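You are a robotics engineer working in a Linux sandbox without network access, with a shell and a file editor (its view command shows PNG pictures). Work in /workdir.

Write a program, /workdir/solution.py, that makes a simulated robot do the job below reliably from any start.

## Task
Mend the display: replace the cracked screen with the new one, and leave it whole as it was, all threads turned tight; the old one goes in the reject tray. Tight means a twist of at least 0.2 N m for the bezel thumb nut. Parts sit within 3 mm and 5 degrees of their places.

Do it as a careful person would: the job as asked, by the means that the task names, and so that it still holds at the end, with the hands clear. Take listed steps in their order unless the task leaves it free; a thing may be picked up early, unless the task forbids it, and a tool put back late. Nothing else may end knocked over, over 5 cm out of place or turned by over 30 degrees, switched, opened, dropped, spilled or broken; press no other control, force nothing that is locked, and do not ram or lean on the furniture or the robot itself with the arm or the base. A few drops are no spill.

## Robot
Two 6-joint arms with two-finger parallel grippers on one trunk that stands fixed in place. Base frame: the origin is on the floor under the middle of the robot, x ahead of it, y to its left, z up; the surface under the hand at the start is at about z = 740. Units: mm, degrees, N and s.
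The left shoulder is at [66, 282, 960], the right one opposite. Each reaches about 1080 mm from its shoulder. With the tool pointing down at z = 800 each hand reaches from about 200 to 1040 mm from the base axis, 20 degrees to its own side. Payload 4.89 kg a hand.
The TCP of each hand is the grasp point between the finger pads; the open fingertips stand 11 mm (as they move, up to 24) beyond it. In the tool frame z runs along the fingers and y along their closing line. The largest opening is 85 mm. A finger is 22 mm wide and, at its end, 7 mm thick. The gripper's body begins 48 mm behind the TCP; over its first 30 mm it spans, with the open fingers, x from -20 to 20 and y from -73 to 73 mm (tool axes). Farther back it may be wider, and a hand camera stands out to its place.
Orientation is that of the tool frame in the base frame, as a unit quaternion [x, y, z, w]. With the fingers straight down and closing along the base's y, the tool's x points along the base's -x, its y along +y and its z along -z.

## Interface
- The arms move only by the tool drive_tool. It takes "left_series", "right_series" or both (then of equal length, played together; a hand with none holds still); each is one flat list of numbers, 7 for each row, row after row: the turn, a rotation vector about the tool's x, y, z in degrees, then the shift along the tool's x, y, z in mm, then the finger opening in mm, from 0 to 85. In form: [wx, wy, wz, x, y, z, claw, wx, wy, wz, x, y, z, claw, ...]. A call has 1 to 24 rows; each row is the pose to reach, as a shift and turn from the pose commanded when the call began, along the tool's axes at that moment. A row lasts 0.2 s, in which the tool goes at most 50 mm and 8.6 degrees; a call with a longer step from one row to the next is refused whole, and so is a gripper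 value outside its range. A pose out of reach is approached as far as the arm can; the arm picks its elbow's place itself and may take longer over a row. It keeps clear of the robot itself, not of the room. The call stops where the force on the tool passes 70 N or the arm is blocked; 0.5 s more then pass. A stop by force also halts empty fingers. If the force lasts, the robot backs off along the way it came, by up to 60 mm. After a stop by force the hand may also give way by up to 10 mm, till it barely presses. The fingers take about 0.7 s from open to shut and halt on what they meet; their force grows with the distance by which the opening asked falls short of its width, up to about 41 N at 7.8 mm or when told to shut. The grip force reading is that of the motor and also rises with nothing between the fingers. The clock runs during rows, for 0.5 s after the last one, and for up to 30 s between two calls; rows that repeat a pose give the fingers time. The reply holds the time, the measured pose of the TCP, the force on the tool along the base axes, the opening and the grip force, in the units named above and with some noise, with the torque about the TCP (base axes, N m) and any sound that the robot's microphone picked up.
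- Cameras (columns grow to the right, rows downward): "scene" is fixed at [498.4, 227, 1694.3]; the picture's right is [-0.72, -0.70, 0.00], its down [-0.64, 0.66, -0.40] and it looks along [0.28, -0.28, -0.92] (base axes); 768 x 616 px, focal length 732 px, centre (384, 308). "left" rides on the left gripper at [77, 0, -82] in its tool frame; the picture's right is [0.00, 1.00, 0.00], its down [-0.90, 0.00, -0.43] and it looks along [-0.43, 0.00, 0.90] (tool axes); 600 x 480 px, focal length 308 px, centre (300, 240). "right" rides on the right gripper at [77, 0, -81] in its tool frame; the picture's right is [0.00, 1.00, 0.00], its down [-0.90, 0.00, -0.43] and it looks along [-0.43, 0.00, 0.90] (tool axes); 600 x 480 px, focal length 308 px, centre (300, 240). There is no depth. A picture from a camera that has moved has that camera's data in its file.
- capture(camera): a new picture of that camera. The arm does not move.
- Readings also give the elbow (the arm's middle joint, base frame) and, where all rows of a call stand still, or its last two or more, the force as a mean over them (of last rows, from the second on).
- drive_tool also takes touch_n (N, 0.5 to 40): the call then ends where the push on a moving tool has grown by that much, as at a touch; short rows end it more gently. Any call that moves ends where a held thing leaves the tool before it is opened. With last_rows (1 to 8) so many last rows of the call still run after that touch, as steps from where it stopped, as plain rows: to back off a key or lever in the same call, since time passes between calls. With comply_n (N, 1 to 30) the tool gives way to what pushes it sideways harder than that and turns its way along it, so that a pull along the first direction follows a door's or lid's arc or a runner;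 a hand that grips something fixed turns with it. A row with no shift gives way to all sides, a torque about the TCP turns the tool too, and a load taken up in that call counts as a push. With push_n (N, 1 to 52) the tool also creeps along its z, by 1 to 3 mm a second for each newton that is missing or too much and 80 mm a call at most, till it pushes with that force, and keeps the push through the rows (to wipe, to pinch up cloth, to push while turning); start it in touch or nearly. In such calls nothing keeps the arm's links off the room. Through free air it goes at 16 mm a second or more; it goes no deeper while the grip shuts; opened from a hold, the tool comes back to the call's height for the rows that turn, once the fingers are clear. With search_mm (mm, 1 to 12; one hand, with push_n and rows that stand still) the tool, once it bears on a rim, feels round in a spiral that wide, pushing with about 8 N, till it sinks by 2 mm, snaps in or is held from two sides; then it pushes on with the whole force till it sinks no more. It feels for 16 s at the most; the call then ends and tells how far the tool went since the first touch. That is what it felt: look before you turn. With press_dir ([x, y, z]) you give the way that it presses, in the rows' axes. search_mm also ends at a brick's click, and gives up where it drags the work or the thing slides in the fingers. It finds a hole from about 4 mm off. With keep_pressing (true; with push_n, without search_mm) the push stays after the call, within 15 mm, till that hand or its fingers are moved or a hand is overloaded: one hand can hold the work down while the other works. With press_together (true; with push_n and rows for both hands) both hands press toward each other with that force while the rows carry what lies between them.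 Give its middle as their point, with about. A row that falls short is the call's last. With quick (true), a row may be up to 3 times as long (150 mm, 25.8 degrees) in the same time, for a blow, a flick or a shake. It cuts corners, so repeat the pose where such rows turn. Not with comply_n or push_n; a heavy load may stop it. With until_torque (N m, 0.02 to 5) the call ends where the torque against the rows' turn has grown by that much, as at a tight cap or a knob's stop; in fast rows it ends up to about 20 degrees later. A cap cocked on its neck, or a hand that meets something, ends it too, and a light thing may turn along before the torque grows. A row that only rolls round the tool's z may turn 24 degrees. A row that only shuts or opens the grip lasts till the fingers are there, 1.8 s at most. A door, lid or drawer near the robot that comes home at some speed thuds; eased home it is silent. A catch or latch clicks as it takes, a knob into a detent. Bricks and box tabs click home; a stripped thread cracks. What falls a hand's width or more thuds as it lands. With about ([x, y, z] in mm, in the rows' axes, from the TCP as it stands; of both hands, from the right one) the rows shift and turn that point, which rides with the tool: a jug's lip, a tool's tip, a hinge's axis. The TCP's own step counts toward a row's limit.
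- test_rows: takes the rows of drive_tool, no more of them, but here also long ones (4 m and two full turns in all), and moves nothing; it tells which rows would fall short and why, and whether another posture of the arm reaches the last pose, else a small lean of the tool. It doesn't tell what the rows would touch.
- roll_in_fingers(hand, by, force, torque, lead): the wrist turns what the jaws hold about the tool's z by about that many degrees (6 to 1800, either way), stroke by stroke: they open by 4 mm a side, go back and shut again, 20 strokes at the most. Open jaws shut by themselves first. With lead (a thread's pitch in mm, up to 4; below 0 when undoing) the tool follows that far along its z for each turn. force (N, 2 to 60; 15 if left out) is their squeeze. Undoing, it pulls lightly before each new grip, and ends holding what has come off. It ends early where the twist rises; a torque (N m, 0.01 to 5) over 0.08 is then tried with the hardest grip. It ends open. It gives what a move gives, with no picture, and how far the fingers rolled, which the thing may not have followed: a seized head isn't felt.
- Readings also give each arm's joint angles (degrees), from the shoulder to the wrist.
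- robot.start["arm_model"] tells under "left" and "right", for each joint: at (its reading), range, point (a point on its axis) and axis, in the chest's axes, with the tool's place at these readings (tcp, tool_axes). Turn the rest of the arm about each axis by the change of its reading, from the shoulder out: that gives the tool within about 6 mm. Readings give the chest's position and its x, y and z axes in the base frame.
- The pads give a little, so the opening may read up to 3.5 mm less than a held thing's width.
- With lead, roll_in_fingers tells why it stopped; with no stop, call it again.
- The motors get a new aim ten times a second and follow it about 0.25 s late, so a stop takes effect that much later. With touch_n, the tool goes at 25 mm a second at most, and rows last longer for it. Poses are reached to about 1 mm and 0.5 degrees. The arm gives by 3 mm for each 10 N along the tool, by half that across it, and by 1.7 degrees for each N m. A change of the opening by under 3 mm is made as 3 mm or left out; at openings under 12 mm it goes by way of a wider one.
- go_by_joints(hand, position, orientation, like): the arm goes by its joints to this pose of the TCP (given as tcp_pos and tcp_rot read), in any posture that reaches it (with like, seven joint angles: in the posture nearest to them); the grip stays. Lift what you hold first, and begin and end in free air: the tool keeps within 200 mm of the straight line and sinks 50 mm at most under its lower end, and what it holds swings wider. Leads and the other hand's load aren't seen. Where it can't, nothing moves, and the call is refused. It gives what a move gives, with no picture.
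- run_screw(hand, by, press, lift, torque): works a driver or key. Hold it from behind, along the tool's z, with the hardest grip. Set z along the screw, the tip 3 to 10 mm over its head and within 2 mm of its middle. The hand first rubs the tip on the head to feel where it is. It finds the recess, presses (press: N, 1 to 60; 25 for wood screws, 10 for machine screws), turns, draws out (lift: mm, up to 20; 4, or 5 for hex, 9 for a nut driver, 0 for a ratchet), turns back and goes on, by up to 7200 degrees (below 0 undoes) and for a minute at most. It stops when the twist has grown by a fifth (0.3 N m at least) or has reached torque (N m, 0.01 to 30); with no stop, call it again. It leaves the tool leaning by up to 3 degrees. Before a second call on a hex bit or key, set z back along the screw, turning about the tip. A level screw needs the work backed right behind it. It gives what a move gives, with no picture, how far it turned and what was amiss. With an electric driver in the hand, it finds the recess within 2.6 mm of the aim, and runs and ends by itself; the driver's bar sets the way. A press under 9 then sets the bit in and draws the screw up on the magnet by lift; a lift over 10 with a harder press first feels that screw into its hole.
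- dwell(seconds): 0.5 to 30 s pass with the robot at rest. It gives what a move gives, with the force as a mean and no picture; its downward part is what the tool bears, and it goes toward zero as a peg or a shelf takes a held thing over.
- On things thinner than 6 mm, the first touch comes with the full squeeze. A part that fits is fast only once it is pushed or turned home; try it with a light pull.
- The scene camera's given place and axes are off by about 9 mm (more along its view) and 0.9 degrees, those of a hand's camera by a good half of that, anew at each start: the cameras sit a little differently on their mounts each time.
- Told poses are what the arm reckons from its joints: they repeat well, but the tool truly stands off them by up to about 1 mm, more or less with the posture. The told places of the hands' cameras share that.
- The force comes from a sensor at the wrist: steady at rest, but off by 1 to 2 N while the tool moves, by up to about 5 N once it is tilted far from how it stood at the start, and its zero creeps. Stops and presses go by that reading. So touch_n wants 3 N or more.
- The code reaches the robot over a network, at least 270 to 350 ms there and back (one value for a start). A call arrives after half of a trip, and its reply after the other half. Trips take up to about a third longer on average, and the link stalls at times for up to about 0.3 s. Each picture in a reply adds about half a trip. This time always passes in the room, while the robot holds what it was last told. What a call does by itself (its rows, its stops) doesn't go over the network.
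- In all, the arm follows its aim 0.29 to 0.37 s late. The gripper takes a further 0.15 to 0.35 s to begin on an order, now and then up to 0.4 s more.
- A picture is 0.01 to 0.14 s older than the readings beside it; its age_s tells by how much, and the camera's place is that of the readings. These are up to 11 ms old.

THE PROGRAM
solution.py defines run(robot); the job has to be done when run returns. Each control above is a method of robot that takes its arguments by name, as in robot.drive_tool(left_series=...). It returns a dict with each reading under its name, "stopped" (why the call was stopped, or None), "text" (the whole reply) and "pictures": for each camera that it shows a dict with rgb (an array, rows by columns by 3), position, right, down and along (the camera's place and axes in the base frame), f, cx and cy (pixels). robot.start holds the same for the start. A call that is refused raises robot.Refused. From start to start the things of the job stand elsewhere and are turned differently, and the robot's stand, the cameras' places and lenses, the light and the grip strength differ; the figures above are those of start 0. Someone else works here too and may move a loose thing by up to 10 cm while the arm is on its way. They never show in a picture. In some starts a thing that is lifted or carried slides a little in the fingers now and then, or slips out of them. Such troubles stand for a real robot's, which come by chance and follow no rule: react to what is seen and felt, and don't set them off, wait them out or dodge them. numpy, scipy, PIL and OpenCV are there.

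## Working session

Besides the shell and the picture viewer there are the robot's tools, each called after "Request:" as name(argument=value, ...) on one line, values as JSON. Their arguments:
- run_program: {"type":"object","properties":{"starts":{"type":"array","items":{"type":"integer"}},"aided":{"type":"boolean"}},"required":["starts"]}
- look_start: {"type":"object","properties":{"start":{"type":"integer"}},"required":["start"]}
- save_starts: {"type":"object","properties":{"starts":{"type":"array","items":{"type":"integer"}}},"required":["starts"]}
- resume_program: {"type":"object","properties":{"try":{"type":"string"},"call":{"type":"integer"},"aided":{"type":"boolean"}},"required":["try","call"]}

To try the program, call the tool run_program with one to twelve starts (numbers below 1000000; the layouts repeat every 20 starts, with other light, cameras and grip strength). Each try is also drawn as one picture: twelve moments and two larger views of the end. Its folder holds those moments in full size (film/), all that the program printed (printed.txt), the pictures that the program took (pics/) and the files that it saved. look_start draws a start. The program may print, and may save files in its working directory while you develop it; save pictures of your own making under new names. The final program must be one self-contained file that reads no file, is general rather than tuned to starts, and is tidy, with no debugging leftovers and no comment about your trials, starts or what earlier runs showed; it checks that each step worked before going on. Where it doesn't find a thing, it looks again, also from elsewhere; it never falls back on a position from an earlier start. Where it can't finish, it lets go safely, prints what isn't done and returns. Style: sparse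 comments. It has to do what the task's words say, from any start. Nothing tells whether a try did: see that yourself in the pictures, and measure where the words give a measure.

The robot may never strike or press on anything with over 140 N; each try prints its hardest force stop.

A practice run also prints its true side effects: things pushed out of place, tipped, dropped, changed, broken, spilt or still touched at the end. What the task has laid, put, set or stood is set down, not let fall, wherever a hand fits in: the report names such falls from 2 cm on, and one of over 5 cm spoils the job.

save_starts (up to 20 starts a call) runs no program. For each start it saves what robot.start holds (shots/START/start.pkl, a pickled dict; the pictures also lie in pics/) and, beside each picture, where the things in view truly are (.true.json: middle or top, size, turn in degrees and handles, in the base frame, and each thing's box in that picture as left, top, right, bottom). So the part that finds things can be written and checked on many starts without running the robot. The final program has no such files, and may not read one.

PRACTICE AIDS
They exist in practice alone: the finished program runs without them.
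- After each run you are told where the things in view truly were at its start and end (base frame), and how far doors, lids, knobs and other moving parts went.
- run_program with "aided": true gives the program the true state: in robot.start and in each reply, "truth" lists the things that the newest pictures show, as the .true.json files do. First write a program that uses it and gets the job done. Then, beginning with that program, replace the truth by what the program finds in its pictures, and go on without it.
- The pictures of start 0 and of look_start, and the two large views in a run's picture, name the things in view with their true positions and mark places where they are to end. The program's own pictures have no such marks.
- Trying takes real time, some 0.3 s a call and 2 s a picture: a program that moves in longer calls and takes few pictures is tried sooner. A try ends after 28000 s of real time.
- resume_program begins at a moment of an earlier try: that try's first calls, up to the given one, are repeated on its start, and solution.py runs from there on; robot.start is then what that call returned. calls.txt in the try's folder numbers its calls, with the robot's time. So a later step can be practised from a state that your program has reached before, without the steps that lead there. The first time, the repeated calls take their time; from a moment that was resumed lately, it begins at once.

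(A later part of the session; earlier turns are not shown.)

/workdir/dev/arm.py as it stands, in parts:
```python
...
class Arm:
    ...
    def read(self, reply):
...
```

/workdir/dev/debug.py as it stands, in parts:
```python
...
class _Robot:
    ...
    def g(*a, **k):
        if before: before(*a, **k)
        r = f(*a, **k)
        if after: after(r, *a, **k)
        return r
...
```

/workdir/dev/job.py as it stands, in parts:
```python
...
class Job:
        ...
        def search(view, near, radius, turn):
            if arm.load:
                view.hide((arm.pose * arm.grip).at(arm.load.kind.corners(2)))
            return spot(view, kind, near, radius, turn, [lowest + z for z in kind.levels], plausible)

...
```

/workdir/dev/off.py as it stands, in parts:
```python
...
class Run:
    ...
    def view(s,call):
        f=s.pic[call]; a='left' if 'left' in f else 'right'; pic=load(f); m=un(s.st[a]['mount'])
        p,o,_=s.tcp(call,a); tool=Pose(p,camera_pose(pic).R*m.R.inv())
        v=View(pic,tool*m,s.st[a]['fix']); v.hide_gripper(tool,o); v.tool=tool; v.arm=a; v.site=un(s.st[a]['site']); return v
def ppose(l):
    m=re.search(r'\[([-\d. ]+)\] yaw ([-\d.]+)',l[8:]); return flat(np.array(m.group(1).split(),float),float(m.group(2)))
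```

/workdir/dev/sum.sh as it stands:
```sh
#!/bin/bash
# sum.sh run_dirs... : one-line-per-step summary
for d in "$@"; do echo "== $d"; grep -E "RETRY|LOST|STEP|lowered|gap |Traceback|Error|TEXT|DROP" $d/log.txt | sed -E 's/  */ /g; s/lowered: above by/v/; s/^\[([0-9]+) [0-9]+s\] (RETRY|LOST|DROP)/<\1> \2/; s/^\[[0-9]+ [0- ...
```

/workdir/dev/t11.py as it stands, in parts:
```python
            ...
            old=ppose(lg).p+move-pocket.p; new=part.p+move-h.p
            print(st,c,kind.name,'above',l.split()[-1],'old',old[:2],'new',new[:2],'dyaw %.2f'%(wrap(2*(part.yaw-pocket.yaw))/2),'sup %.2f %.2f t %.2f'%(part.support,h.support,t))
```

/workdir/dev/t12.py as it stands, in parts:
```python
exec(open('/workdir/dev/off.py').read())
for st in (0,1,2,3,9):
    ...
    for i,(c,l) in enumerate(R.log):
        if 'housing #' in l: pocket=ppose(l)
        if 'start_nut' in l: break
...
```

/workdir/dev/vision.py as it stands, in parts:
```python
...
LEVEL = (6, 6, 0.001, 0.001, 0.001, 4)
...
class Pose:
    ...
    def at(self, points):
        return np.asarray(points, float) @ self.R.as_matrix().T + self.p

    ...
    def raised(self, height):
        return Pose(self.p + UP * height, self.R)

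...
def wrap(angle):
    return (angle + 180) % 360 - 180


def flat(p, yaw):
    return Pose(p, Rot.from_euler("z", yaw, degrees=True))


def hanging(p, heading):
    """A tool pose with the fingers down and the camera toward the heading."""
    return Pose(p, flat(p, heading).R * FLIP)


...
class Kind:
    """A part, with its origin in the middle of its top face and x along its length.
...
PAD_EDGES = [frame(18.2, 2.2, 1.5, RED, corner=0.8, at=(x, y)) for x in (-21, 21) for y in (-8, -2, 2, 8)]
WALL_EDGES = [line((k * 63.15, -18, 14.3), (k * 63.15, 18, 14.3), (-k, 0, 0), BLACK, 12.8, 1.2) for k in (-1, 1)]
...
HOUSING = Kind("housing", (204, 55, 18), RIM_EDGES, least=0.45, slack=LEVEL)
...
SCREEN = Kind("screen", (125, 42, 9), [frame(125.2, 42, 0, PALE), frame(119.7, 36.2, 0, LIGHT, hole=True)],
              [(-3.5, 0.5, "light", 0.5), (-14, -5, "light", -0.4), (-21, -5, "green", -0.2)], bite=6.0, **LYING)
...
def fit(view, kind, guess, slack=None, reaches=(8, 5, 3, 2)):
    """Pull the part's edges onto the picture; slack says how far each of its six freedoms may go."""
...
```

Request:
run_program(starts=[4,5,6,7,8,10,11,12,13,14,15,16], aided=true)

```text
start 4: the program ran to its end; ended at 1217 s after 532 calls; force stops 0; side effects: none; picture: runs/012_start4/film.png
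truly, at the start (base frame, mm): new screen middle [653.0, -235.0, 763.0], turned -90.0 degrees; display window middle [713.0, 25.0, 779.0], turned -90.0 degrees; display bezel middle [713.0, 25.0, 777.0], turned -90.0 degrees; bezel thumb nut middle [713.0, 109.0, 796.0], turned -90.0 degrees; bezel thumb nut middle [713.0, -59.0, 796.0], turned -90.0 degrees; cracked screen middle [713.0, 25.0, 772.0], turned -90.0 degrees; reject tray top [793.0, -235.0, 754.0], turned -90.0 degrees; reject tray middle [793.0, -235.0, 763.0], turned -90.0 degrees; display housing middle [713.0, 25.0, 774.0], turned -90.0 degrees; display work board middle [753.0, 25.0, 766.0], turned -90.0 degrees
truly, at the end (base frame, mm): new screen middle [712.0, 24.0, 772.0], turned -91.0 degrees; display window middle [712.0, 25.0, 779.0], turned -90.0 degrees; display bezel middle [712.0, 25.0, 777.0], turned -90.0 degrees; bezel thumb nut middle [713.0, 108.0, 795.0], turned 87.0 degrees; bezel thumb nut middle [712.0, -60.0, 796.0], turned 31.0 degrees; cracked screen middle [793.0, -235.0, 758.0], turned -90.0 degrees; reject tray top [793.0, -235.0, 754.0], turned -90.0 degrees; reject tray middle [793.0, -235.0, 763.0], turned -90.0 degrees; display housing middle [713.0, 24.0, 774.0], turned -90.0 degrees; display work board middle [753.0, 25.0, 766.0], turned -90.0 degrees
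The display is mended.
sim 1216.8 real 1926 calls 532

start 5: the program ran to its end; ended at 1342 s after 632 calls; force stops 0; side effects: none; picture: runs/012_start5/film.png
truly, at the start (base frame, mm): new screen middle [703.0, -185.0, 763.0], turned -90.0 degrees; display window middle [763.0, 75.0, 779.0], turned -90.0 degrees; display bezel middle [763.0, 75.0, 777.0], turned -90.0 degrees; bezel thumb nut middle [763.0, 159.0, 796.0], turned -90.0 degrees; bezel thumb nut middle [763.0, -9.0, 796.0], turned -90.0 degrees; cracked screen middle [763.0, 75.0, 772.0], turned -90.0 degrees; reject tray top [843.0, -185.0, 754.0], turned -90.0 degrees; reject tray middle [843.0, -185.0, 763.0], turned -90.0 degrees; display housing middle [763.0, 75.0, 774.0], turned -90.0 degrees; display work board middle [803.0, 75.0, 766.0], turned -90.0 degrees
truly, at the end (base frame, mm): new screen middle [763.0, 74.0, 772.0], turned -90.0 degrees; display window middle [763.0, 74.0, 779.0], turned -91.0 degrees; display bezel middle [763.0, 74.0, 777.0], turned -90.0 degrees; bezel thumb nut middle [763.0, 158.0, 796.0], turned -103.0 degrees; bezel thumb nut middle [762.0, -10.0, 796.0], turned 44.0 degrees; cracked screen middle [843.0, -186.0, 758.0], turned -90.0 degrees; reject tray top [843.0, -185.0, 754.0], turned -90.0 degrees; reject tray middle [843.0, -185.0, 763.0], turned -90.0 degrees; display housing middle [763.0, 74.0, 774.0], turned -90.0 degrees; display work board middle [803.0, 75.0, 766.0], turned -90.0 degrees
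Setback: the new screen does not go in.
The display is mended.
sim 1342.1 real 2207 calls 632

start 6: the program ran to its end; ended at 1099 s after 501 calls; force stops 0; side effects: none; picture: runs/012_start6/film.png
truly, at the start (base frame, mm): new screen middle [703.0, -185.0, 763.0], turned -90.0 degrees; display window middle [763.0, 75.0, 779.0], turned -90.0 degrees; display bezel middle [763.0, 75.0, 777.0], turned -90.0 degrees; bezel thumb nut middle [763.0, 159.0, 796.0], turned -90.0 degrees; bezel thumb nut middle [763.0, -9.0, 796.0], turned -90.0 degrees; cracked screen middle [763.0, 75.0, 772.0], turned -90.0 degrees; reject tray top [843.0, -185.0, 754.0], turned -90.0 degrees; reject tray middle [843.0, -185.0, 763.0], turned -90.0 degrees
truly, at the end (base frame, mm): new screen middle [763.0, 74.0, 772.0], turned -90.0 degrees; display window middle [762.0, 74.0, 779.0], turned -90.0 degrees; display bezel middle [762.0, 74.0, 777.0], turned -90.0 degrees; bezel thumb nut middle [763.0, 158.0, 795.0], turned 92.0 degrees; bezel thumb nut middle [762.0, -10.0, 796.0], turned 48.0 degrees; cracked screen middle [843.0, -186.0, 758.0], turned -90.0 degrees; reject tray top [843.0, -185.0, 754.0], turned -90.0 degrees; reject tray middle [843.0, -185.0, 763.0], turned -90.0 degrees; display housing middle [763.0, 74.0, 774.0], turned -90.0 degrees; display work board middle [803.0, 75.0, 766.0], turned -90.0 degrees
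The display is mended.
sim 1098.8 real 1762 calls 501

start 7: the program ran to its end; ended at 1116 s after 525 calls; force stops 0; side effects: none; picture: runs/012_start7/film.png
truly, at the start (base frame, mm): new screen middle [703.0, -185.0, 763.0], turned -90.0 degrees; display window middle [763.0, 75.0, 779.0], turned -90.0 degrees; display bezel middle [763.0, 75.0, 777.0], turned -90.0 degrees; bezel thumb nut middle [763.0, 159.0, 796.0], turned -90.0 degrees; bezel thumb nut middle [763.0, -9.0, 796.0], turned -90.0 degrees; cracked screen middle [763.0, 75.0, 772.0], turned -90.0 degrees; reject tray top [843.0, -185.0, 754.0], turned -90.0 degrees; display housing middle [763.0, 75.0, 774.0], turned -90.0 degrees; display work board middle [803.0, 75.0, 766.0], turned -90.0 degrees
truly, at the end (base frame, mm): new screen middle [763.0, 74.0, 772.0], turned -91.0 degrees; display window middle [764.0, 74.0, 779.0], turned -91.0 degrees; display bezel middle [764.0, 75.0, 777.0], turned -91.0 degrees; bezel thumb nut middle [764.0, 158.0, 796.0], turned -108.0 degrees; bezel thumb nut middle [762.0, -10.0, 795.0], turned -123.0 degrees; cracked screen middle [844.0, -185.0, 758.0], turned -90.0 degrees; reject tray top [843.0, -185.0, 754.0], turned -90.0 degrees; reject tray middle [843.0, -185.0, 763.0], turned -90.0 degrees; display housing middle [763.0, 74.0, 774.0], turned -91.0 degrees; display work board middle [803.0, 75.0, 766.0], turned -90.0 degrees
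The display is mended.
sim 1115.5 real 1913 calls 525

start 8: the program ran to its end; ended at 1049 s after 492 calls; force stops 0; side effects: none; picture: runs/012_start8/film.png
truly, at the start (base frame, mm): new screen middle [603.0, -185.0, 763.0], turned -90.0 degrees; display window middle [663.0, 75.0, 779.0], turned -90.0 degrees; display bezel middle [663.0, 75.0, 777.0], turned -90.0 degrees; bezel thumb nut middle [663.0, 159.0, 796.0], turned -90.0 degrees; bezel thumb nut middle [663.0, -9.0, 796.0], turned -90.0 degrees; cracked screen middle [663.0, 75.0, 772.0], turned -90.0 degrees; reject tray top [743.0, -185.0, 754.0], turned -90.0 degrees; display housing middle [663.0, 75.0, 774.0], turned -90.0 degrees; display work board middle [703.0, 75.0, 766.0], turned -90.0 degrees; reject tray middle [743.0, -185.0, 763.0], turned -90.0 degrees; display leaflet middle [983.0, 75.0, 873.0], turned -90.0 degrees
truly, at the end (base frame, mm): new screen middle [663.0, 75.0, 772.0], turned -90.0 degrees; display window middle [662.0, 75.0, 779.0], turned -91.0 degrees; display bezel middle [662.0, 75.0, 777.0], turned -91.0 degrees; bezel thumb nut middle [664.0, 159.0, 795.0], turned 95.0 degrees; bezel thumb nut middle [662.0, -9.0, 796.0], turned 46.0 degrees; cracked screen middle [744.0, -185.0, 758.0], turned -90.0 degrees; reject tray top [743.0, -185.0, 754.0], turned -90.0 degrees; reject tray middle [743.0, -185.0, 763.0], turned -90.0 degrees; display housing middle [663.0, 75.0, 774.0], turned -91.0 degrees; display work board middle [703.0, 75.0, 766.0], turned -90.0 degrees
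The display is mended.
sim 1048.8 real 1694 calls 492

start 10: the program ran to its end; ended at 1687 s after 795 calls; force stops 0; side effects: none; picture: runs/012_start10/film.png
truly, at the start (base frame, mm): new screen middle [653.0, -235.0, 763.0], turned -90.0 degrees; display window middle [713.0, 25.0, 779.0], turned -90.0 degrees; display bezel middle [713.0, 25.0, 777.0], turned -90.0 degrees; bezel thumb nut middle [713.0, 109.0, 796.0], turned -90.0 degrees; bezel thumb nut middle [713.0, -59.0, 796.0], turned -90.0 degrees; cracked screen middle [713.0, 25.0, 772.0], turned -90.0 degrees; reject tray top [793.0, -235.0, 754.0], turned -90.0 degrees; reject tray middle [793.0, -235.0, 763.0], turned -90.0 degrees; display housing middle [713.0, 25.0, 774.0], turned -90.0 degrees; display work board middle [753.0, 25.0, 766.0], turned -90.0 degrees
truly, at the end (base frame, mm): new screen middle [712.0, 24.0, 772.0], turned -90.0 degrees; display window middle [712.0, 25.0, 779.0], turned -90.0 degrees; display bezel middle [712.0, 25.0, 777.0], turned -90.0 degrees; bezel thumb nut middle [713.0, 109.0, 795.0], turned 105.0 degrees; bezel thumb nut middle [712.0, -59.0, 796.0], turned 54.0 degrees; cracked screen middle [793.0, -235.0, 758.0], turned -90.0 degrees; reject tray top [793.0, -235.0, 754.0], turned -90.0 degrees; reject tray middle [793.0, -235.0, 763.0], turned -90.0 degrees; display housing middle [712.0, 25.0, 774.0], turned -90.0 degrees; display work board middle [753.0, 25.0, 766.0], turned -90.0 degrees
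Setback: the new screen does not go in.
Setback: the new screen does not go in.
Setback: the window slipped out of the fingers.
Setback: the window does not go in.
The display is mended.
sim 1686.5 real 2755 calls 795

start 11: the program ran to its end; ended at 1134 s after 547 calls; force stops 0; side effects: none; picture: runs/012_start11/film.png
truly, at the start (base frame, mm): new screen middle [703.0, -185.0, 763.0], turned -90.0 degrees; display window middle [763.0, 75.0, 779.0], turned -90.0 degrees; display bezel middle [763.0, 75.0, 777.0], turned -90.0 degrees; bezel thumb nut middle [763.0, 159.0, 796.0], turned -90.0 degrees; bezel thumb nut middle [763.0, -9.0, 796.0], turned -90.0 degrees; cracked screen middle [763.0, 75.0, 772.0], turned -90.0 degrees; reject tray top [843.0, -185.0, 754.0], turned -90.0 degrees; reject tray middle [843.0, -185.0, 763.0], turned -90.0 degrees; display housing middle [763.0, 75.0, 774.0], turned -90.0 degrees; display work board middle [803.0, 75.0, 766.0], turned -90.0 degrees
truly, at the end (base frame, mm): new screen middle [763.0, 75.0, 772.0], turned -90.0 degrees; display window middle [763.0, 75.0, 779.0], turned -91.0 degrees; display bezel middle [762.0, 75.0, 777.0], turned -91.0 degrees; bezel thumb nut middle [764.0, 159.0, 795.0], turned 81.0 degrees; bezel thumb nut middle [762.0, -9.0, 796.0], turned 39.0 degrees; cracked screen middle [843.0, -186.0, 758.0], turned -90.0 degrees; reject tray top [843.0, -185.0, 754.0], turned -90.0 degrees; reject tray middle [843.0, -185.0, 763.0], turned -90.0 degrees; display housing middle [763.0, 75.0, 774.0], turned -91.0 degrees; display work board middle [803.0, 75.0, 766.0], turned -90.0 degrees
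Setback: the cracked screen slipped out of the fingers.
The display is mended.
sim 1134.1 real 1786 calls 547

start 12: the program ran to its end; ended at 1122 s after 510 calls; force stops 0; side effects: none; picture: runs/012_start12/film.png
truly, at the start (base frame, mm): new screen middle [603.0, -185.0, 763.0], turned -90.0 degrees; display window middle [663.0, 75.0, 779.0], turned -90.0 degrees; display bezel middle [663.0, 75.0, 777.0], turned -90.0 degrees; bezel thumb nut middle [663.0, 159.0, 796.0], turned -90.0 degrees; bezel thumb nut middle [663.0, -9.0, 796.0], turned -90.0 degrees; cracked screen middle [663.0, 75.0, 772.0], turned -90.0 degrees; reject tray top [743.0, -185.0, 754.0], turned -90.0 degrees; display housing middle [663.0, 75.0, 774.0], turned -90.0 degrees; display work board middle [703.0, 75.0, 766.0], turned -90.0 degrees; reject tray middle [743.0, -185.0, 763.0], turned -90.0 degrees
truly, at the end (base frame, mm): new screen middle [663.0, 74.0, 772.0], turned -90.0 degrees; display window middle [662.0, 74.0, 779.0], turned -90.0 degrees; display bezel middle [662.0, 74.0, 777.0], turned -90.0 degrees; bezel thumb nut middle [663.0, 158.0, 795.0], turned 86.0 degrees; bezel thumb nut middle [662.0, -10.0, 796.0], turned 36.0 degrees; cracked screen middle [743.0, -185.0, 758.0], turned -90.0 degrees; reject tray top [743.0, -185.0, 754.0], turned -90.0 degrees; reject tray middle [743.0, -185.0, 763.0], turned -90.0 degrees; display housing middle [662.0, 74.0, 774.0], turned -90.0 degrees; display work board middle [703.0, 75.0, 766.0], turned -90.0 degrees
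Setback: the cracked screen slipped out of the fingers.
Setback: the bezel slipped out of the fingers.
The display is mended.
sim 1121.9 real 1739 calls 510

start 13: the program ran to its end; ended at 768 s after 376 calls; force stops 0; side effects: none; picture: runs/012_start13/film.png
truly, at the start (base frame, mm): new screen middle [703.0, -185.0, 763.0], turned -90.0 degrees; display window middle [763.0, 75.0, 779.0], turned -90.0 degrees; display bezel middle [763.0, 75.0, 777.0], turned -90.0 degrees; bezel thumb nut middle [763.0, 159.0, 796.0], turned -90.0 degrees; bezel thumb nut middle [763.0, -9.0, 796.0], turned -90.0 degrees; cracked screen middle [763.0, 75.0, 772.0], turned -90.0 degrees; reject tray top [843.0, -185.0, 754.0], turned -90.0 degrees; reject tray middle [843.0, -185.0, 763.0], turned -90.0 degrees; display housing middle [763.0, 75.0, 774.0], turned -90.0 degrees; display work board middle [803.0, 75.0, 766.0], turned -90.0 degrees
truly, at the end (base frame, mm): new screen middle [764.0, 76.0, 772.0], turned -90.0 degrees; display window middle [816.0, 91.0, 752.0], turned -87.0 degrees; display bezel middle [848.0, 327.0, 767.0], turned -90.0 degrees; bezel thumb nut middle [683.0, 159.0, 760.0], turned 160.0 degrees; bezel thumb nut middle [683.0, -9.0, 760.0], turned -50.0 degrees; cracked screen middle [843.0, -186.0, 758.0], turned -90.0 degrees; reject tray top [843.0, -185.0, 754.0], turned -90.0 degrees; reject tray middle [843.0, -185.0, 763.0], turned -90.0 degrees; display housing middle [764.0, 76.0, 774.0], turned -90.0 degrees; display work board middle [803.0, 75.0, 766.0], turned -90.0 degrees
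Setback: the new screen slipped out of the fingers.
Setback: the window slipped out of the fingers.
Setback: the left arm was stopped: it fell short.
Setback: the left arm was stopped: it fell short.
Setback: the left arm was stopped: it fell short.
Setback: the left arm was stopped: it fell short.
Setback: the fingers met something beside the window.
Setback: the fingers met something beside the window.
Setback: the fingers met something beside the window.
Setback: the left arm was stopped: it fell short.
Setback: the left arm was stopped: it fell short.
Giving up. 
Not done: put the window back; put the bezel back; screw the left nut on; screw the right nut on; turn the right nut snug; tighten the left nut; tighten the right nut; check the left nut.
sim 767.6 real 1177 calls 376

start 14: the program ran to its end; ended at 636 s after 278 calls; force stops 0; side effects: none; picture: runs/012_start14/film.png
truly, at the start (base frame, mm): new screen middle [803.0, -235.0, 763.0], turned -90.0 degrees; display window middle [863.0, 25.0, 779.0], turned -90.0 degrees; display bezel middle [863.0, 25.0, 777.0], turned -90.0 degrees; bezel thumb nut middle [863.0, 109.0, 796.0], turned -90.0 degrees; bezel thumb nut middle [863.0, -59.0, 796.0], turned -90.0 degrees; cracked screen middle [863.0, 25.0, 772.0], turned -90.0 degrees; reject tray top [943.0, -235.0, 754.0], turned -90.0 degrees; display housing middle [863.0, 25.0, 774.0], turned -90.0 degrees; reject tray middle [943.0, -235.0, 763.0], turned -90.0 degrees
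truly, at the end (base frame, mm): new screen middle [792.0, 2.0, 754.0], turned -79.0 degrees; display window middle [866.0, 276.0, 761.0], turned -90.0 degrees; display bezel middle [947.0, 276.0, 767.0], turned -90.0 degrees; bezel thumb nut middle [783.0, 110.0, 760.0], turned 167.0 degrees; bezel thumb nut middle [765.0, -52.0, 763.0], turned -98.0 degrees; cracked screen middle [943.0, -236.0, 758.0], turned -90.0 degrees; reject tray top [943.0, -235.0, 754.0], turned -90.0 degrees; reject tray middle [943.0, -235.0, 763.0], turned -90.0 degrees; display housing middle [863.0, 26.0, 774.0], turned -90.0 degrees; display work board middle [903.0, 25.0, 766.0], turned -90.0 degrees
Setback: the right arm was stopped: it fell short.
Setback: the right arm was stopped: it fell short.
Setback: the right arm was stopped: it fell short.
Setback: the right arm was stopped: it fell short.
Setback: the right arm was stopped: it fell short.
Setback: the right arm was stopped: it fell short.
Setback: the right arm was stopped: it fell short.
Setback: the right arm was stopped: it fell short.
Setback: the right arm was stopped: it fell short.
Setback: the right arm was stopped: it fell short.
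Giving up. 
Not done: put the new screen in; put the window back; put the bezel back; screw the left nut on; screw the right nut on; turn the right nut snug; tighten the left nut; tighten the right nut; check the left nut.
sim 635.9 real 1062 calls 278

start 15: the program ran to its end; ended at 1145 s after 536 calls; force stops 0; side effects: none; picture: runs/012_start15/film.png
truly, at the start (base frame, mm): new screen middle [653.0, -185.0, 763.0], turned -90.0 degrees; display window middle [713.0, 75.0, 779.0], turned -90.0 degrees; display bezel middle [713.0, 75.0, 777.0], turned -90.0 degrees; bezel thumb nut middle [713.0, 159.0, 796.0], turned -90.0 degrees; bezel thumb nut middle [713.0, -9.0, 796.0], turned -90.0 degrees; cracked screen middle [713.0, 75.0, 772.0], turned -90.0 degrees; reject tray top [793.0, -185.0, 754.0], turned -90.0 degrees; display housing middle [713.0, 75.0, 774.0], turned -90.0 degrees; display work board middle [753.0, 75.0, 766.0], turned -90.0 degrees; reject tray middle [793.0, -185.0, 763.0], turned -90.0 degrees
truly, at the end (base frame, mm): new screen middle [713.0, 75.0, 772.0], turned -90.0 degrees; display window middle [713.0, 74.0, 779.0], turned -90.0 degrees; display bezel middle [714.0, 75.0, 777.0], turned -91.0 degrees; bezel thumb nut middle [714.0, 159.0, 796.0], turned -99.0 degrees; bezel thumb nut middle [712.0, -9.0, 795.0], turned -122.0 degrees; cracked screen middle [794.0, -185.0, 758.0], turned -90.0 degrees; reject tray top [793.0, -185.0, 754.0], turned -90.0 degrees; reject tray middle [793.0, -185.0, 763.0], turned -90.0 degrees; display housing middle [713.0, 75.0, 774.0], turned -90.0 degrees; display work board middle [753.0, 75.0, 766.0], turned -90.0 degrees
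The display is mended.
sim 1145.1 real 1988 calls 536

start 16: the program ran to its end; ended at 1148 s after 528 calls; force stops 0; side effects: none; picture: runs/012_start16/film.png
truly, at the start (base frame, mm): new screen middle [703.0, -235.0, 763.0], turned -90.0 degrees; display window middle [763.0, 25.0, 779.0], turned -90.0 degrees; display bezel middle [763.0, 25.0, 777.0], turned -90.0 degrees; bezel thumb nut middle [763.0, 109.0, 796.0], turned -90.0 degrees; bezel thumb nut middle [763.0, -59.0, 796.0], turned -90.0 degrees; cracked screen middle [763.0, 25.0, 772.0], turned -90.0 degrees; reject tray top [843.0, -235.0, 754.0], turned -90.0 degrees; reject tray middle [843.0, -235.0, 763.0], turned -90.0 degrees; display housing middle [763.0, 25.0, 774.0], turned -90.0 degrees
truly, at the end (base frame, mm): new screen middle [763.0, 25.0, 772.0], turned -90.0 degrees; display window middle [763.0, 25.0, 779.0], turned -91.0 degrees; display bezel middle [762.0, 26.0, 777.0], turned -91.0 degrees; bezel thumb nut middle [764.0, 109.0, 795.0], turned 98.0 degrees; bezel thumb nut middle [762.0, -59.0, 796.0], turned 53.0 degrees; cracked screen middle [842.0, -234.0, 758.0], turned -90.0 degrees; reject tray top [843.0, -235.0, 754.0], turned -90.0 degrees; reject tray middle [843.0, -235.0, 763.0], turned -90.0 degrees; display housing middle [763.0, 25.0, 774.0], turned -91.0 degrees; display work board middle [803.0, 25.0, 766.0], turned -90.0 degrees
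Setback: the display does not show clearly.
The display is mended.
sim 1147.8 real 1883 calls 528
```

```bash
cd /workdir; dev/sum.sh runs/012_start{4,5,6,7,8,10,11,12,13,14,15,16} | sed 's/RETRY the left arm was stopped: it fell short/SHORT/g; s/RETRY the right arm was stopped: it fell short/SHORT/g' | cut -c1-900
```

```text
== runs/012_start4
| l | r | r.off v 0.68 | l.off v 0.28 | l.park bezel 35 v 0.41 | l.park window -48 v 0.1 | r.reject v 0.1 | r.refit new screen v 13.2 v 16.23 v 13.37 v 13.57 v 13.17 v 0.57 | l.refit window v -0.2 | l.refit bezel v 0.0 | l.screw_on v -1.0 g 0.5 g 0.3 | r.screw_on v -0.8 g 0.6 g 0.5 g 0.2 | r.t g 0.4 | l.t g 0.0 | r.t g 0.4 | l.t g -0.3 
== runs/012_start5
| l | r | r.off v 0.48 | l.off v 0.98 | l.park bezel 35 v 0.71 | l.park window -48 v -0.1 | r.reject v 0.5 | r.refit new screen v 12.7 v 12.7 v 12.6 v 12.5 v 12.6 v 12.5 v 12.7 v 12.3 v 12.4 v 12.7 v 12.6 v 12.7 v -0.1 <298> RETRY the new screen does not go in v 12.9 v 12.8 v 12.6 v 12.7 v 13.0 v 12.9 v 12.6 v 13.0 v 13.0 v 12.6 v 12.8 v -0.0 | l.refit window v 3.9 v 3.7 v 3.9 v -0.0 | l.refit bezel v 0.71 | l.screw_on v -0.9 g 0.4 | r.screw_on v -0.6 g 0.3 | r.t g 0.3 | l.t g 0.3 | r.t g 0.0 | l.t g 0.4 
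== runs/012_start6
| l | r | r.off v 0.68 | l.off v 1.08 | l.park bezel 35 v 0.55 | l.park window -48 v -0.3 | r.reject v -0.1 | r.refit new screen v 12.9 v 12.7 v 0.4 | l.refit window v 0.2 | l.refit bezel v -0.0 | l.screw_on v -1.2 g 0.7 g 0.2 | r.screw_on v -1.4 g 0.4 | r.t g 0.3 | l.t g 0.0 | r.t g 0.4 | l.t g -0.1 
== runs/012_start7
| l | r | r.off v 0.08 | l.off v -1.02 | l.park bezel 35 v 0.98 | l.park window -48 v 0.1 | r.reject v 0.0 | r.refit new screen v 13.2 v 13.4 v 0.3 | l.refit window v -0.1 | l.refit bezel v 0.22 | l.screw_on v -0.7 g 0.3 | r.screw_on v -0.5 g 0.4 | r.t g 0.1 | l.t g 0.0 | r.t g 0.1 | l.t g 0.2 
== runs/012_start8
| l | r | r.off v 0.48 | l.off v -0.42 | l.park bezel 35 v 0.1 | l.park window -48 v -0.2 | r.reject v 0.5 | r.refit new screen v 12.3 v 0.19 | l.refit window v 0.0 | l.refit bezel v 1.08 | l.screw_on v -1.1 g 0.7 g 0.0 | r.screw_on v -1.1 g 0.4 | r.t g 0.1 | l.t g 0.0 | r.t g 0.2 | l.t g 0.0 
== runs/012_start10
| l | r | r.off v 0.48 | l.off v -0.02 | l.park bezel 35 v 0.3 | l.park window -48 v -0.1 | r.reject v 0.2 | r.refit new screen v 12.5 v 12.1 v 13.29 v 13.39 v 13.89 v 13.49 v 13.09 v 13.73 v 14.03 v 13.43 v 13.73 v 13.53 v 1.0 <297> RETRY the new screen does not go in v 13.0 v 13.1 v 13.3 v 13.2 v 13.0 v 12.6 v 12.8 v 12.4 v 12.6 v 12.5 v 12.1 v 12.5 v 0.87 <384> RETRY the new screen does not go in v 12.6 v 12.8 v 12.1 v 12.5 v 12.6 v 0.1 | l.refit window <451> LOST [713.3 44.4 829.5] 29.4 stopped in row 17 (left hand): the held thing left the tool; the  <451> RETRY the window slipped out of the fingers v 3.54 v 3.54 v 3.44 v 4.33 v 3.63 v 4.43 v 4.03 v 4.19 v 4.09 v 3.39 v 3.89 v 3.79 v 0.09 <539> RETRY the window does not go in v 3.9 v -0.1 | l.refit bezel v 0.0 | l.screw_on v -0.8 g 0.6 g 0.3 | r.screw_on v -0.7 g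 0.4 | r.t g 0.2 | l.t g 0.1 | r.t g 0.2 | l.t g 0.0 
== runs/012_start11
| l | r | r.off v -0.02 | l.off v -2.96 | l.park bezel 35 v 0.62 | l.park window -48 v 0.1 | r.reject <195> LOST [761.9 -60.8 830.7] 31.2 stopped in row 14 (right hand): the held thing left the tool; th <195> RETRY the cracked screen slipped out of the fingers v 0.68 | r.refit new screen v 12.8 v 15.95 v 13.17 v 0.77 | l.refit window v 4.2 v 4.2 v 0.1 | l.refit bezel v 0.42 | l.screw_on v -0.9 g 0.6 g 0.0 | r.screw_on v -1.2 g 0.6 g 0.5 g 0.5 g 0.4 | r.t g 0.5 | l.t g -0.2 | r.t g 0.4 | l.t g -0.3 
== runs/012_start12
| l | r | r.off v -2.72 | l.off v 0.28 | l.park bezel 35 v 0.4 | l.park window -48 v -0.2 | r.reject <193> LOST [662.7 74.6 830.4] 31.2 stopped in row 4 (right hand): the held thing left the tool; the  <193> RETRY the cracked screen slipped out of the fingers v 0.0 | r.refit new screen v 0.65 | l.refit window v 0.2 | l.refit bezel <289> LOST [748.5 326.9 808.7] 43.2 stopped in row 3 (left hand): the held thing left the tool; the  <289> RETRY the bezel slipped out of the fingers v 0.0 | l.screw_on v -0.8 g 0.8 g -0.1 | r.screw_on v -1.0 g 0.3 | r.t g 0.3 | l.t g 0.0 | r.t g 0.3 | l.t g 0.1 
== runs/012_start13
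| l | r | r.off v 0.18 | l.off v 0.68 | l.park bezel 35 v 0.4 | l.park window -48 v -0.0 | r.reject v 0.3 | r.refit new screen <223> LOST [ 702.5 -185.2 791.2] 30.9 stopped in row 6 (right hand): the held thing left the tool; t <223> RETRY the new screen slipped out of the fingers v 12.5 v 12.6 v 12.8 v 12.6 v 12.5 v 12.8 v 12.6 v 12.5 v 12.8 v 12.5 v 12.9 v -0.2 | l.refit window <321> LOST [762.3 85. 829.6] 26.9 stopped in row 18 (left hand): the held thing left the tool; the c <321> RETRY the window slipped out of the fingers <333> SHORT <334> SHORT <341> SHORT <342> SHORT <350> RETRY the fingers met something beside the window <358> RETRY the fingers met something beside the window <366> RETRY the fingers met something beside the window <373> SHORT <374> SHORT 
== runs/012_start14
| l | r | r.off v 0.38 | l.off v -0.12 | l.park bezel 35 v 0.51 | l.park window -48 v -0.3 | r.reject v -0.11 | r.refit new screen v 14.73 v 16.32 <240> SHORT TEXT right hand out of reach, approached as far as the arm can: row 1 (row 1: joint 3 at its end (1  <244> SHORT TEXT right hand out of reach, approached as far as the arm can: row 1 (row 1: joint 3 at its end (1  <245> SHORT TEXT right hand out of reach, approached as far as the arm can: row 1 (row 1: joint 3 at its end (1  TEXT right hand out of reach, approached as far as the arm can: row 1 (row 1: joint 3 at its end (1  <249> SHORT TEXT right hand out of reach, approached as far as the arm can: row 1 (row 1: joint 3 at its end (1  TEXT right hand out of reach, approached as far as the arm can: row 2 (row 2: joint 3 at its end (1  <253> SHORT TEXT right hand out of reach, approached as far as the arm can: row 1 (row 1: joint 3 a
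== runs/012_start15
| l | r | r.off v 0.48 | l.off v 0.08 | l.park bezel 35 v 0.42 | l.park window -48 v 0.1 | r.reject v -0.2 | r.refit new screen v 12.7 v 12.5 v 12.4 v 12.2 v 12.3 v 0.2 | l.refit window v -0.1 | l.refit bezel v 0.47 | l.screw_on v -1.1 g 0.3 | r.screw_on v -1.0 g 0.4 | r.t g -0.1 | l.t g 0.4 | r.t g -0.1 | l.t g 0.4 
== runs/012_start16
| l <15> RETRY the display does not show clearly | r | r.off v 0.68 | l.off v 0.58 | l.park bezel 35 v 0.98 | l.park window -48 v 0.0 | r.reject v -0.1 | r.refit new screen v 12.5 v 12.9 v 13.2 v 12.6 v 12.9 v -0.1 | l.refit window v 0.2 | l.refit bezel v 0.43 | l.screw_on v -0.8 g 0.7 g 0.2 | r.screw_on v -0.7 g 0.8 g 0.5 g 0.4 | r.t g 0.5 | l.t g 0.1 | r.t g 0.4 | l.t g 0.2 
```

```bash
cd /workdir; cat > dev/t13.py <<'EOF'
exec(open('/workdir/dev/off.py').read())
for d in sys.argv[1:]:
    R=Run(d); pocket=None; print(d)
    for i,(c,l) in enumerate(R.log):
        if 'housing #' in l and 'None' not in l[:40]: pocket=ppose(l); print('  pocket',l[l.index('#'):150].strip())
        if 'refit window' in l: break
        if 'spot screen' in l and 'None' not in l[:40]: sl=l
        if ' grip [' in l: g=re.findall(r'\[([-\d. ]+)\]',l[8:]); gp=np.array(g[0].split(),float); gr=np.array(g[1].split(),float)
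        if 'lowered' in l and pocket:
            tcp,o,h=R.tcp(c,'right'); pl=[x for cc,x in R.log if cc==c and ' tcp ' in x][-1]
            p=(hanging(tcp,h).at(gp)-pocket.p)[:2]
            print('   ',c,'v',l.split()[-1],'off',p,'dyaw %.2f'%wrap(h-gr[2]-180-pocket.yaw),'rot',gr,re.search('tilt.*open',pl).group(0)[:-5], sl[sl.index('TRUE'):].split(' z ')[0][5:])
EOF
python dev/t13.py runs/012_start5 runs/012_start13 | cut -c1-200
```

```text
runs/012_start5
  pocket #1 [763.3 74.7 767.3] yaw 90.05 tilt 0.00 sup 0.87 TRUE [764.0, 74.0, 774.0] yaw -90.0 tilt 0 z [750.0, 798.0]
    231 v 12.7 off [ 0.21 -0.49] dyaw -0.39 rot [ 0.04 -0.19 -0.06] tilt 0.2 F [0. 0.1 1.1] M [-0.04 0. 0.01] [763.0, 74.0, 811.0] yaw -90.0 tilt 0
    236 v 12.7 off [ 0.44 -0.48] dyaw 0.17 rot [ 0.02 -0.18 -0.02] tilt 0.2 F [-0.4 0.3 1.3] M [-0.1 -0.05 0. ] [764.0, 73.0, 789.0] yaw -90.0 tilt 0
    241 v 12.6 off [ 0.36 -0.36] dyaw 0.15 rot [ 0.03 -0.18  0.  ] tilt 0.2 F [-0.3 0.4 1.3] M [-0.1 -0.03 0.01] [764.0, 73.0, 789.0] yaw -90.0 tilt 0
    246 v 12.5 off [ 0.27 -0.06] dyaw 0.18 rot [ 0.03 -0.18 -0.03] tilt 0.2 F [0. 0.6 1.2] M [-0.12 0. 0.01] [764.0, 73.0, 789.0] yaw -90.0 tilt 0
    251 v 12.6 off [ 0.17 -0.26] dyaw 0.16 rot [ 0.03 -0.18 -0.01] tilt 0.2 F [-0.3 0.1 1.2] M [-0.06 -0.04 0.01] [764.0, 74.0, 789.0] yaw -90.0 tilt 0
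    256 v 12.5 off [ 0.05 -0.05] dyaw 0.16 rot [ 0.03 -0.19 -0.01] tilt 0.2 F [-0.1 0.4 1.2] M [-0.1 0.01 0. ] [764.0, 73.0, 789.0] yaw -90.0 tilt 0
    261 v 12.7 off [0.16 0.05] dyaw 0.14 rot [ 0.03 -0.18  0.01] tilt 0.2 F [-0.5 0.2 1.1] M [-0.07 -0.05 0. ] [764.0, 74.0, 789.0] yaw -90.0 tilt 0
    266 v 12.3 off [-0.04 -0.35] dyaw 0.15 rot [ 0.03 -0.19 -0.  ] tilt 0.2 F [0.3 0.4 1.5] M [-0.08 0.02 0.01] [764.0, 74.0, 789.0] yaw -90.0 tilt 0
    271 v 12.4 off [-0.2   0.54] dyaw 0.15 rot [ 0.03 -0.2   0.  ] tilt 0.4 F [0.3 0.3 0.9] M [0.03 0.01 0. ] [763.0, 74.0, 789.0] yaw -90.0 tilt 0
    276 v 12.7 off [-0.55 -0.68] dyaw 0.14 rot [-0.09 -0.27  0.01] tilt 0.2 F [0. 0.1 0.5] M [ 0.08 -0.03 0. ] [763.0, 74.0, 789.0] yaw -90.0 tilt 0
    281 v 12.6 off [-1.09  0.34] dyaw 0.15 rot [-0.09 -0.27 -0.  ] tilt 0.2 F [-0.1 -0.1 1.3] M [0.08 0.04 0. ] [763.0, 73.0, 789.0] yaw -90.0 tilt 0
    286 v 12.7 off [1.48 0.54] dyaw 0.15 rot [-0.08 -0.26  0.  ] tilt 0.2 F [-0.2 0. 1.1] M [ 0.08 -0.08 0. ] [763.0, 74.0, 789.0] yaw -90.0 tilt 0
    296 v -0.1 off [ -61.09 -258.95] dyaw -0.38 rot [-0.1  -0.22  0.03] tilt 0.2 F [0.1 0.1 1. ] M [ 0.02 -0.01 0.01] [703.0, -185.0, 788.0] yaw -90.0 tilt 0
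  pocket #1 [763.3 74.3 767.3] yaw 90.10 tilt 0.00 sup 0.84 TRUE [764.0, 74.0, 774.0] yaw -90.0 tilt 0 z [750.0, 798.0]
    318 v 12.9 off [ 0.01 -0.34] dyaw 0.11 rot [ 0.02 -0.2  -0.01] tilt 0.3 F [-0.4 0.1 0.8] M [-0.03 -0.08 0.01] [763.0, 73.0, 810.0] yaw -90.0 tilt 0
    323 v 12.8 off [0.36 0.12] dyaw 0.06 rot [ 0.01 -0.2   0.04] tilt 0.3 F [-0.3 0.2 1.1] M [-0.1 -0.05 0. ] [764.0, 73.0, 789.0] yaw -90.0 tilt 0
    328 v 12.6 off [-0.14  0.02] dyaw 0.07 rot [ 0.01 -0.2   0.03] tilt 0.4 F [ 0. -0.1 1. ] M [-0.1 -0.06 0.02] [764.0, 73.0, 789.0] yaw -90.0 tilt 0
    333 v 12.7 off [0.15 0.51] dyaw 0.06 rot [ 0.11 -0.32  0.04] tilt 0.3 F [-0.2 0.4 1.7] M [-0.11 -0.04 0. ] [763.0, 73.0, 789.0] yaw -90.0 tilt 0
    338 v 13.0 off [-0.45  0.01] dyaw 0.04 rot [ 0.11 -0.32  0.06] tilt 0.2 F [-0.3 0.1 0.9] M [ 0.04 -0.03 0.01] [764.0, 74.0, 789.0] yaw -90.0 tilt 0
    343 v 12.9 off [-0.69  1.3 ] dyaw 0.10 rot [ 0.11 -0.32 -0.  ] tilt 0.1 F [-0.5 0. 1.7] M [0.05 0. 0.01] [763.0, 73.0, 789.0] yaw -90.0 tilt 0
    348 v 12.6 off [ 0.79 -0.71] dyaw 0.09 rot [ 0.11 -0.32  0.01] tilt 0.5 F [-0.4 0.4 1.4] M [-0.12 -0.1 0.02] [763.0, 74.0, 789.0] yaw -90.0 tilt 0
    353 v 13.0 off [-0.67 -0.61] dyaw 0.10 rot [ 0.16 -0.4  -0.  ] tilt 0.3 F [-0.7 0.2 1.7] M [ 0.04 -0.04 0.02] [764.0, 72.0, 789.0] yaw -90.0 tilt 0
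    358 v 13.0 off [-0.73  0.39] dyaw 0.09 rot [ 0.18 -0.39  0.01] tilt 0.3 F [-0.3 0.1 1.1] M [ 0.05 -0.03 0.01] [763.0, 73.0, 789.0] yaw -90.0 tilt 0
    363 v 12.6 off [ 0.87 -0.31] dyaw -0.01 rot [ 0.15 -0.39  0.01] tilt 0.6 F [-0.3 0.5 1.7] M [-0.14 -0.07 -0.01] [763.0, 74.0, 789.0] yaw -90.0 tilt 0
    368 v 12.8 off [0.83 0.03] dyaw 0.09 rot [ 0.18 -0.49  0.01] tilt 0.5 F [-0.5 0.4 1.4] M [-0.05 -0.11 0.01] [764.0, 73.0, 789.0] yaw -90.0 tilt 0
    373 v -0.0 off [0.56 0.69] dyaw -0.08 rot [ 0.19 -0.5   0.08] tilt 0.0 F [-0.4 0.2 1. ] M [ 0.01 -0.1 -0.01] [764.0, 74.0, 789.0] yaw -90.0 tilt 0
runs/012_start13
  pocket #1 [762.7 74.2 767.5] yaw 90.34 tilt 0.00 sup 0.90 TRUE [763.0, 75.0, 774.0] yaw -90.0 tilt 0 z [750.0, 798.0]
  pocket #1 [762.5 74.3 767.5] yaw 90.37 tilt 0.00 sup 0.84 TRUE [763.0, 75.0, 774.0] yaw -90.0 tilt 0 z [750.0, 798.0]
    244 v 12.5 off [ 0.08 -0.44] dyaw -0.24 rot [ 0.03  0.02 -0.03] tilt 0.3 F [0.3 0.3 1.6] M [-0.14 -0.01 0.04] [763.0, 73.0, 811.0] yaw -90.0 tilt 0
    249 v 12.6 off [ 0.14 -0.42] dyaw -0.20 rot [ 0.02  0.03 -0.07] tilt 0.3 F [0.1 0.5 2. ] M [-0.16 0. 0.02] [763.0, 73.0, 789.0] yaw -90.0 tilt 0
    254 v 12.8 off [-0.56  0.38] dyaw -0.21 rot [ 0.02  0.03 -0.06] tilt 0.1 F [-0.2 0.7 1.2] M [-0.17 -0.05 0.01] [763.0, 73.0, 789.0] yaw -90.0 tilt 0
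    259 v 12.6 off [0.05 0.16] dyaw -0.24 rot [ 0.02  0.01 -0.03] tilt 0.3 F [-0.5 0.8 1.5] M [-0.19 -0.09 0.02] [762.0, 74.0, 789.0] yaw -90.0 tilt 0
    264 v 12.5 off [ 0.23 -0.03] dyaw -0.21 rot [ 0.03  0.04 -0.06] tilt 0.3 F [0.2 0.7 1. ] M [-0.19 0. 0.01] [763.0, 74.0, 789.0] yaw -90.0 tilt 0
    269 v 12.8 off [0.83 0.97] dyaw -0.30 rot [ 0.03  0.04 -0.07] tilt 0.2 F [-0.5 -0.2 0.5] M [ 0.04 -0.04 0.01] [763.0, 74.0, 789.0] yaw -90.0 tilt 0
    274 v 12.6 off [-0.35 -0.44] dyaw -0.23 rot [ 0.03  0.04 -0.04] tilt 0.1 F [-0.1 0.6 0.9] M [-0.15 -0.04 0.02] [763.0, 74.0, 789.0] yaw -90.0 tilt 0
    279 v 12.5 off [ 0.15 -0.11] dyaw -0.23 rot [ 0.04  0.   -0.04] tilt 0.3 F [0.3 0.4 0.9] M [-0.15 -0.01 0.02] [763.0, 73.0, 789.0] yaw -90.0 tilt 0
    284 v 12.8 off [-0.86  0.67] dyaw -0.22 rot [ 0.03  0.02 -0.05] tilt 0.1 F [0.4 0. 0.5] M [0.03 0.03 0.01] [763.0, 74.0, 789.0] yaw -90.0 tilt 0
    289 v 12.5 off [0.06 0.27] dyaw 0.24 rot [ 0.03  0.02 -0.01] tilt 0.3 F [0.4 0.3 0.8] M [-0.14 0.04 0.01] [762.0, 74.0, 789.0] yaw -90.0 tilt 0
    294 v 12.9 off [ 1.04 -0.13] dyaw 0.24 rot [ 0.06  0.02 -0.01] tilt 0.3 F [0.3 0.6 0.4] M [-0.06 0.01 0.02] [763.0, 74.0, 789.0] yaw -89.0 tilt 0
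    299 v -0.2 off [0.25 0.86] dyaw 0.25 rot [ 0.04  0.04 -0.02] tilt 0.3 F [-0.1 0.4 0.3] M [-0.03 -0.07 0.01] [764.0, 74.0, 789.0] yaw -89.0 tilt 0
```

```bash
cd /workdir; cat > dev/t14.py <<'EOF'
exec(open('/workdir/dev/off.py').read())
PADS=Kind('p',(204,55,18),PAD_EDGES,slack=LEVEL); WALLS=Kind('w',(204,55,18),WALL_EDGES,slack=LEVEL)
for st in (4,5,6,7,8,10,11,12,13,15,16):
    R=Run(f'runs/012_start{st}'); step=''; out=[]; seen=set()
    for i,(c,l) in enumerate(R.log):
        if 'STEP' in l: step=l
        def once(k):
            if k in seen: return False
            seen.add(k); return True
        if 'reject' in step and 'level screen' in l and once('old'):
            v=R.view(c); s=ppose(l); near=flat(v.site.at([0,0,18]),v.site.yaw+90); h=fit(v,HOUSING,near)
            out.append(f'old-H {s.p[1]-h.p[1]:5.2f} H-site {h.p[1]-near.p[1]:5.2f}')
        if 'reject' in step and ' grip [' in l and once('g'):
            out.append('oldgrip '+l.split('[')[2].split()[0])
        if 'new screen' in step and 'empty housing #' in l and once('e'):
            v=R.view(c); e=ppose(l); r=[fit(v,k,e,(3,3,.001,.001,.001,.01),(3,2)).p[1]-e.p[1] for k in (HOUSING,PADS,WALLS)]
            out.append('H,pads,walls-E '+str(np.array(r)))
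        if 'new screen' in step and ' grip [' in l and once('g2'):
            out.append('newgrip '+l.split('[')[2].split()[0])
        if 'new screen' in step and 'lies_at' in l and once('l'):
            v=R.view(c); near=flat(v.site.at([0,0,18]),v.site.yaw+90); h=fit(v,HOUSING,near); s=fit(v,SCREEN,h.raised(9),LEVEL)
            out.append(f'new-H {s.p[1]-h.p[1]:5.2f}')
    print(st,' | '.join(out))
EOF
python dev/t14.py; python dev/t13.py runs/012_start{4,6,7,8,10,11,12,15,16} | grep -E "runs| v -?[01]\.[0-9]* " | grep -v "off \[ *-[56]" | cut -c1-70
```

```text
4 old-H  0.55 H-site  0.91 | oldgrip -0.43 | H,pads,walls-E [-0.06 -0.05  0.07] | newgrip -0.72 | new-H  0.68
5 old-H  1.17 H-site -0.83 | oldgrip -0.08 | H,pads,walls-E [-0.12 -0.01  0.19] | newgrip -0.66 | new-H  0.70
6 old-H  1.20 H-site -1.02 | oldgrip -0.21 | H,pads,walls-E [-0.07 -0.06  0.27] | newgrip -0.83 | new-H  0.72
7 old-H  0.87 H-site -0.82 | oldgrip 0.18 | H,pads,walls-E [-0.13 -0.    0.14] | newgrip -0.48 | new-H  0.85
8 old-H  0.52 H-site  0.60 | oldgrip 0.16 | H,pads,walls-E [-0.05 -0.13  0.13] | newgrip -1.05 | new-H  0.50
10 old-H  0.83 H-site  0.45 | oldgrip -0.2 | H,pads,walls-E [-0.12  0.15  0.19] | newgrip -0.27 | new-H  0.49
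11 old-H  0.93 H-site -1.04 | oldgrip -0.2 | H,pads,walls-E [-0.1   0.12  0.3 ] | newgrip 0.01 | new-H  1.01
12 old-H  0.59 H-site -1.20 | oldgrip -0.39 | H,pads,walls-E [-0.05 -0.06  0.19] | newgrip -0.57 | new-H  0.46
13 old-H  0.74 H-site -0.35 | oldgrip -0.45 | H,pads,walls-E [-0.06 -0.    0.22] | newgrip -0.52 | new-H  0.91
15 old-H  0.71 H-site -0.24 | oldgrip 0.07 | H,pads,walls-E [-0.04 -0.15  0.05] | newgrip -0.95 | new-H  1.14
16 old-H  0.67 H-site -0.23 | oldgrip -0.53 | H,pads,walls-E [-0.11  0.02  0.17] | newgrip -0.63 | new-H  0.65
runs/012_start4
    254 v 0.57 off [-0.34  0.87] dyaw -0.08 rot [-0.17  0.11 -0.09] ti
runs/012_start6
    243 v 0.4 off [0.21 0.56] dyaw -0.03 rot [ 0.08 -0.36  0.19] tilt 
runs/012_start7
    243 v 0.3 off [-0.15  0.67] dyaw -0.16 rot [0.11 0.06 0.03] tilt 0
runs/012_start8
    237 v 0.19 off [0.24 0.47] dyaw 0.16 rot [-0.08 -0.36  0.11] tilt 
runs/012_start10
    429 v 0.1 off [-0.05  0.27] dyaw 0.03 rot [ 0.   -0.07 -0.1 ] tilt
runs/012_start11
    261 v 0.77 off [0.2  0.82] dyaw 0.12 rot [-0.01  0.02 -0.04] tilt 
runs/012_start12
    244 v 0.65 off [0.44 0.04] dyaw -0.02 rot [0.07 0.74 0.09] tilt 0.
runs/012_start15
    257 v 0.2 off [0.13 1.2 ] dyaw -0.12 rot [ 0.2  -0.51 -0.01] tilt 
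runs/012_start16
    270 v -0.1 off [0.08 0.79] dyaw 0.30 rot [ 0.36  0.23 -0.14] tilt <string>:343: RuntimeWarning: invalid value encountered in scalar divide
```

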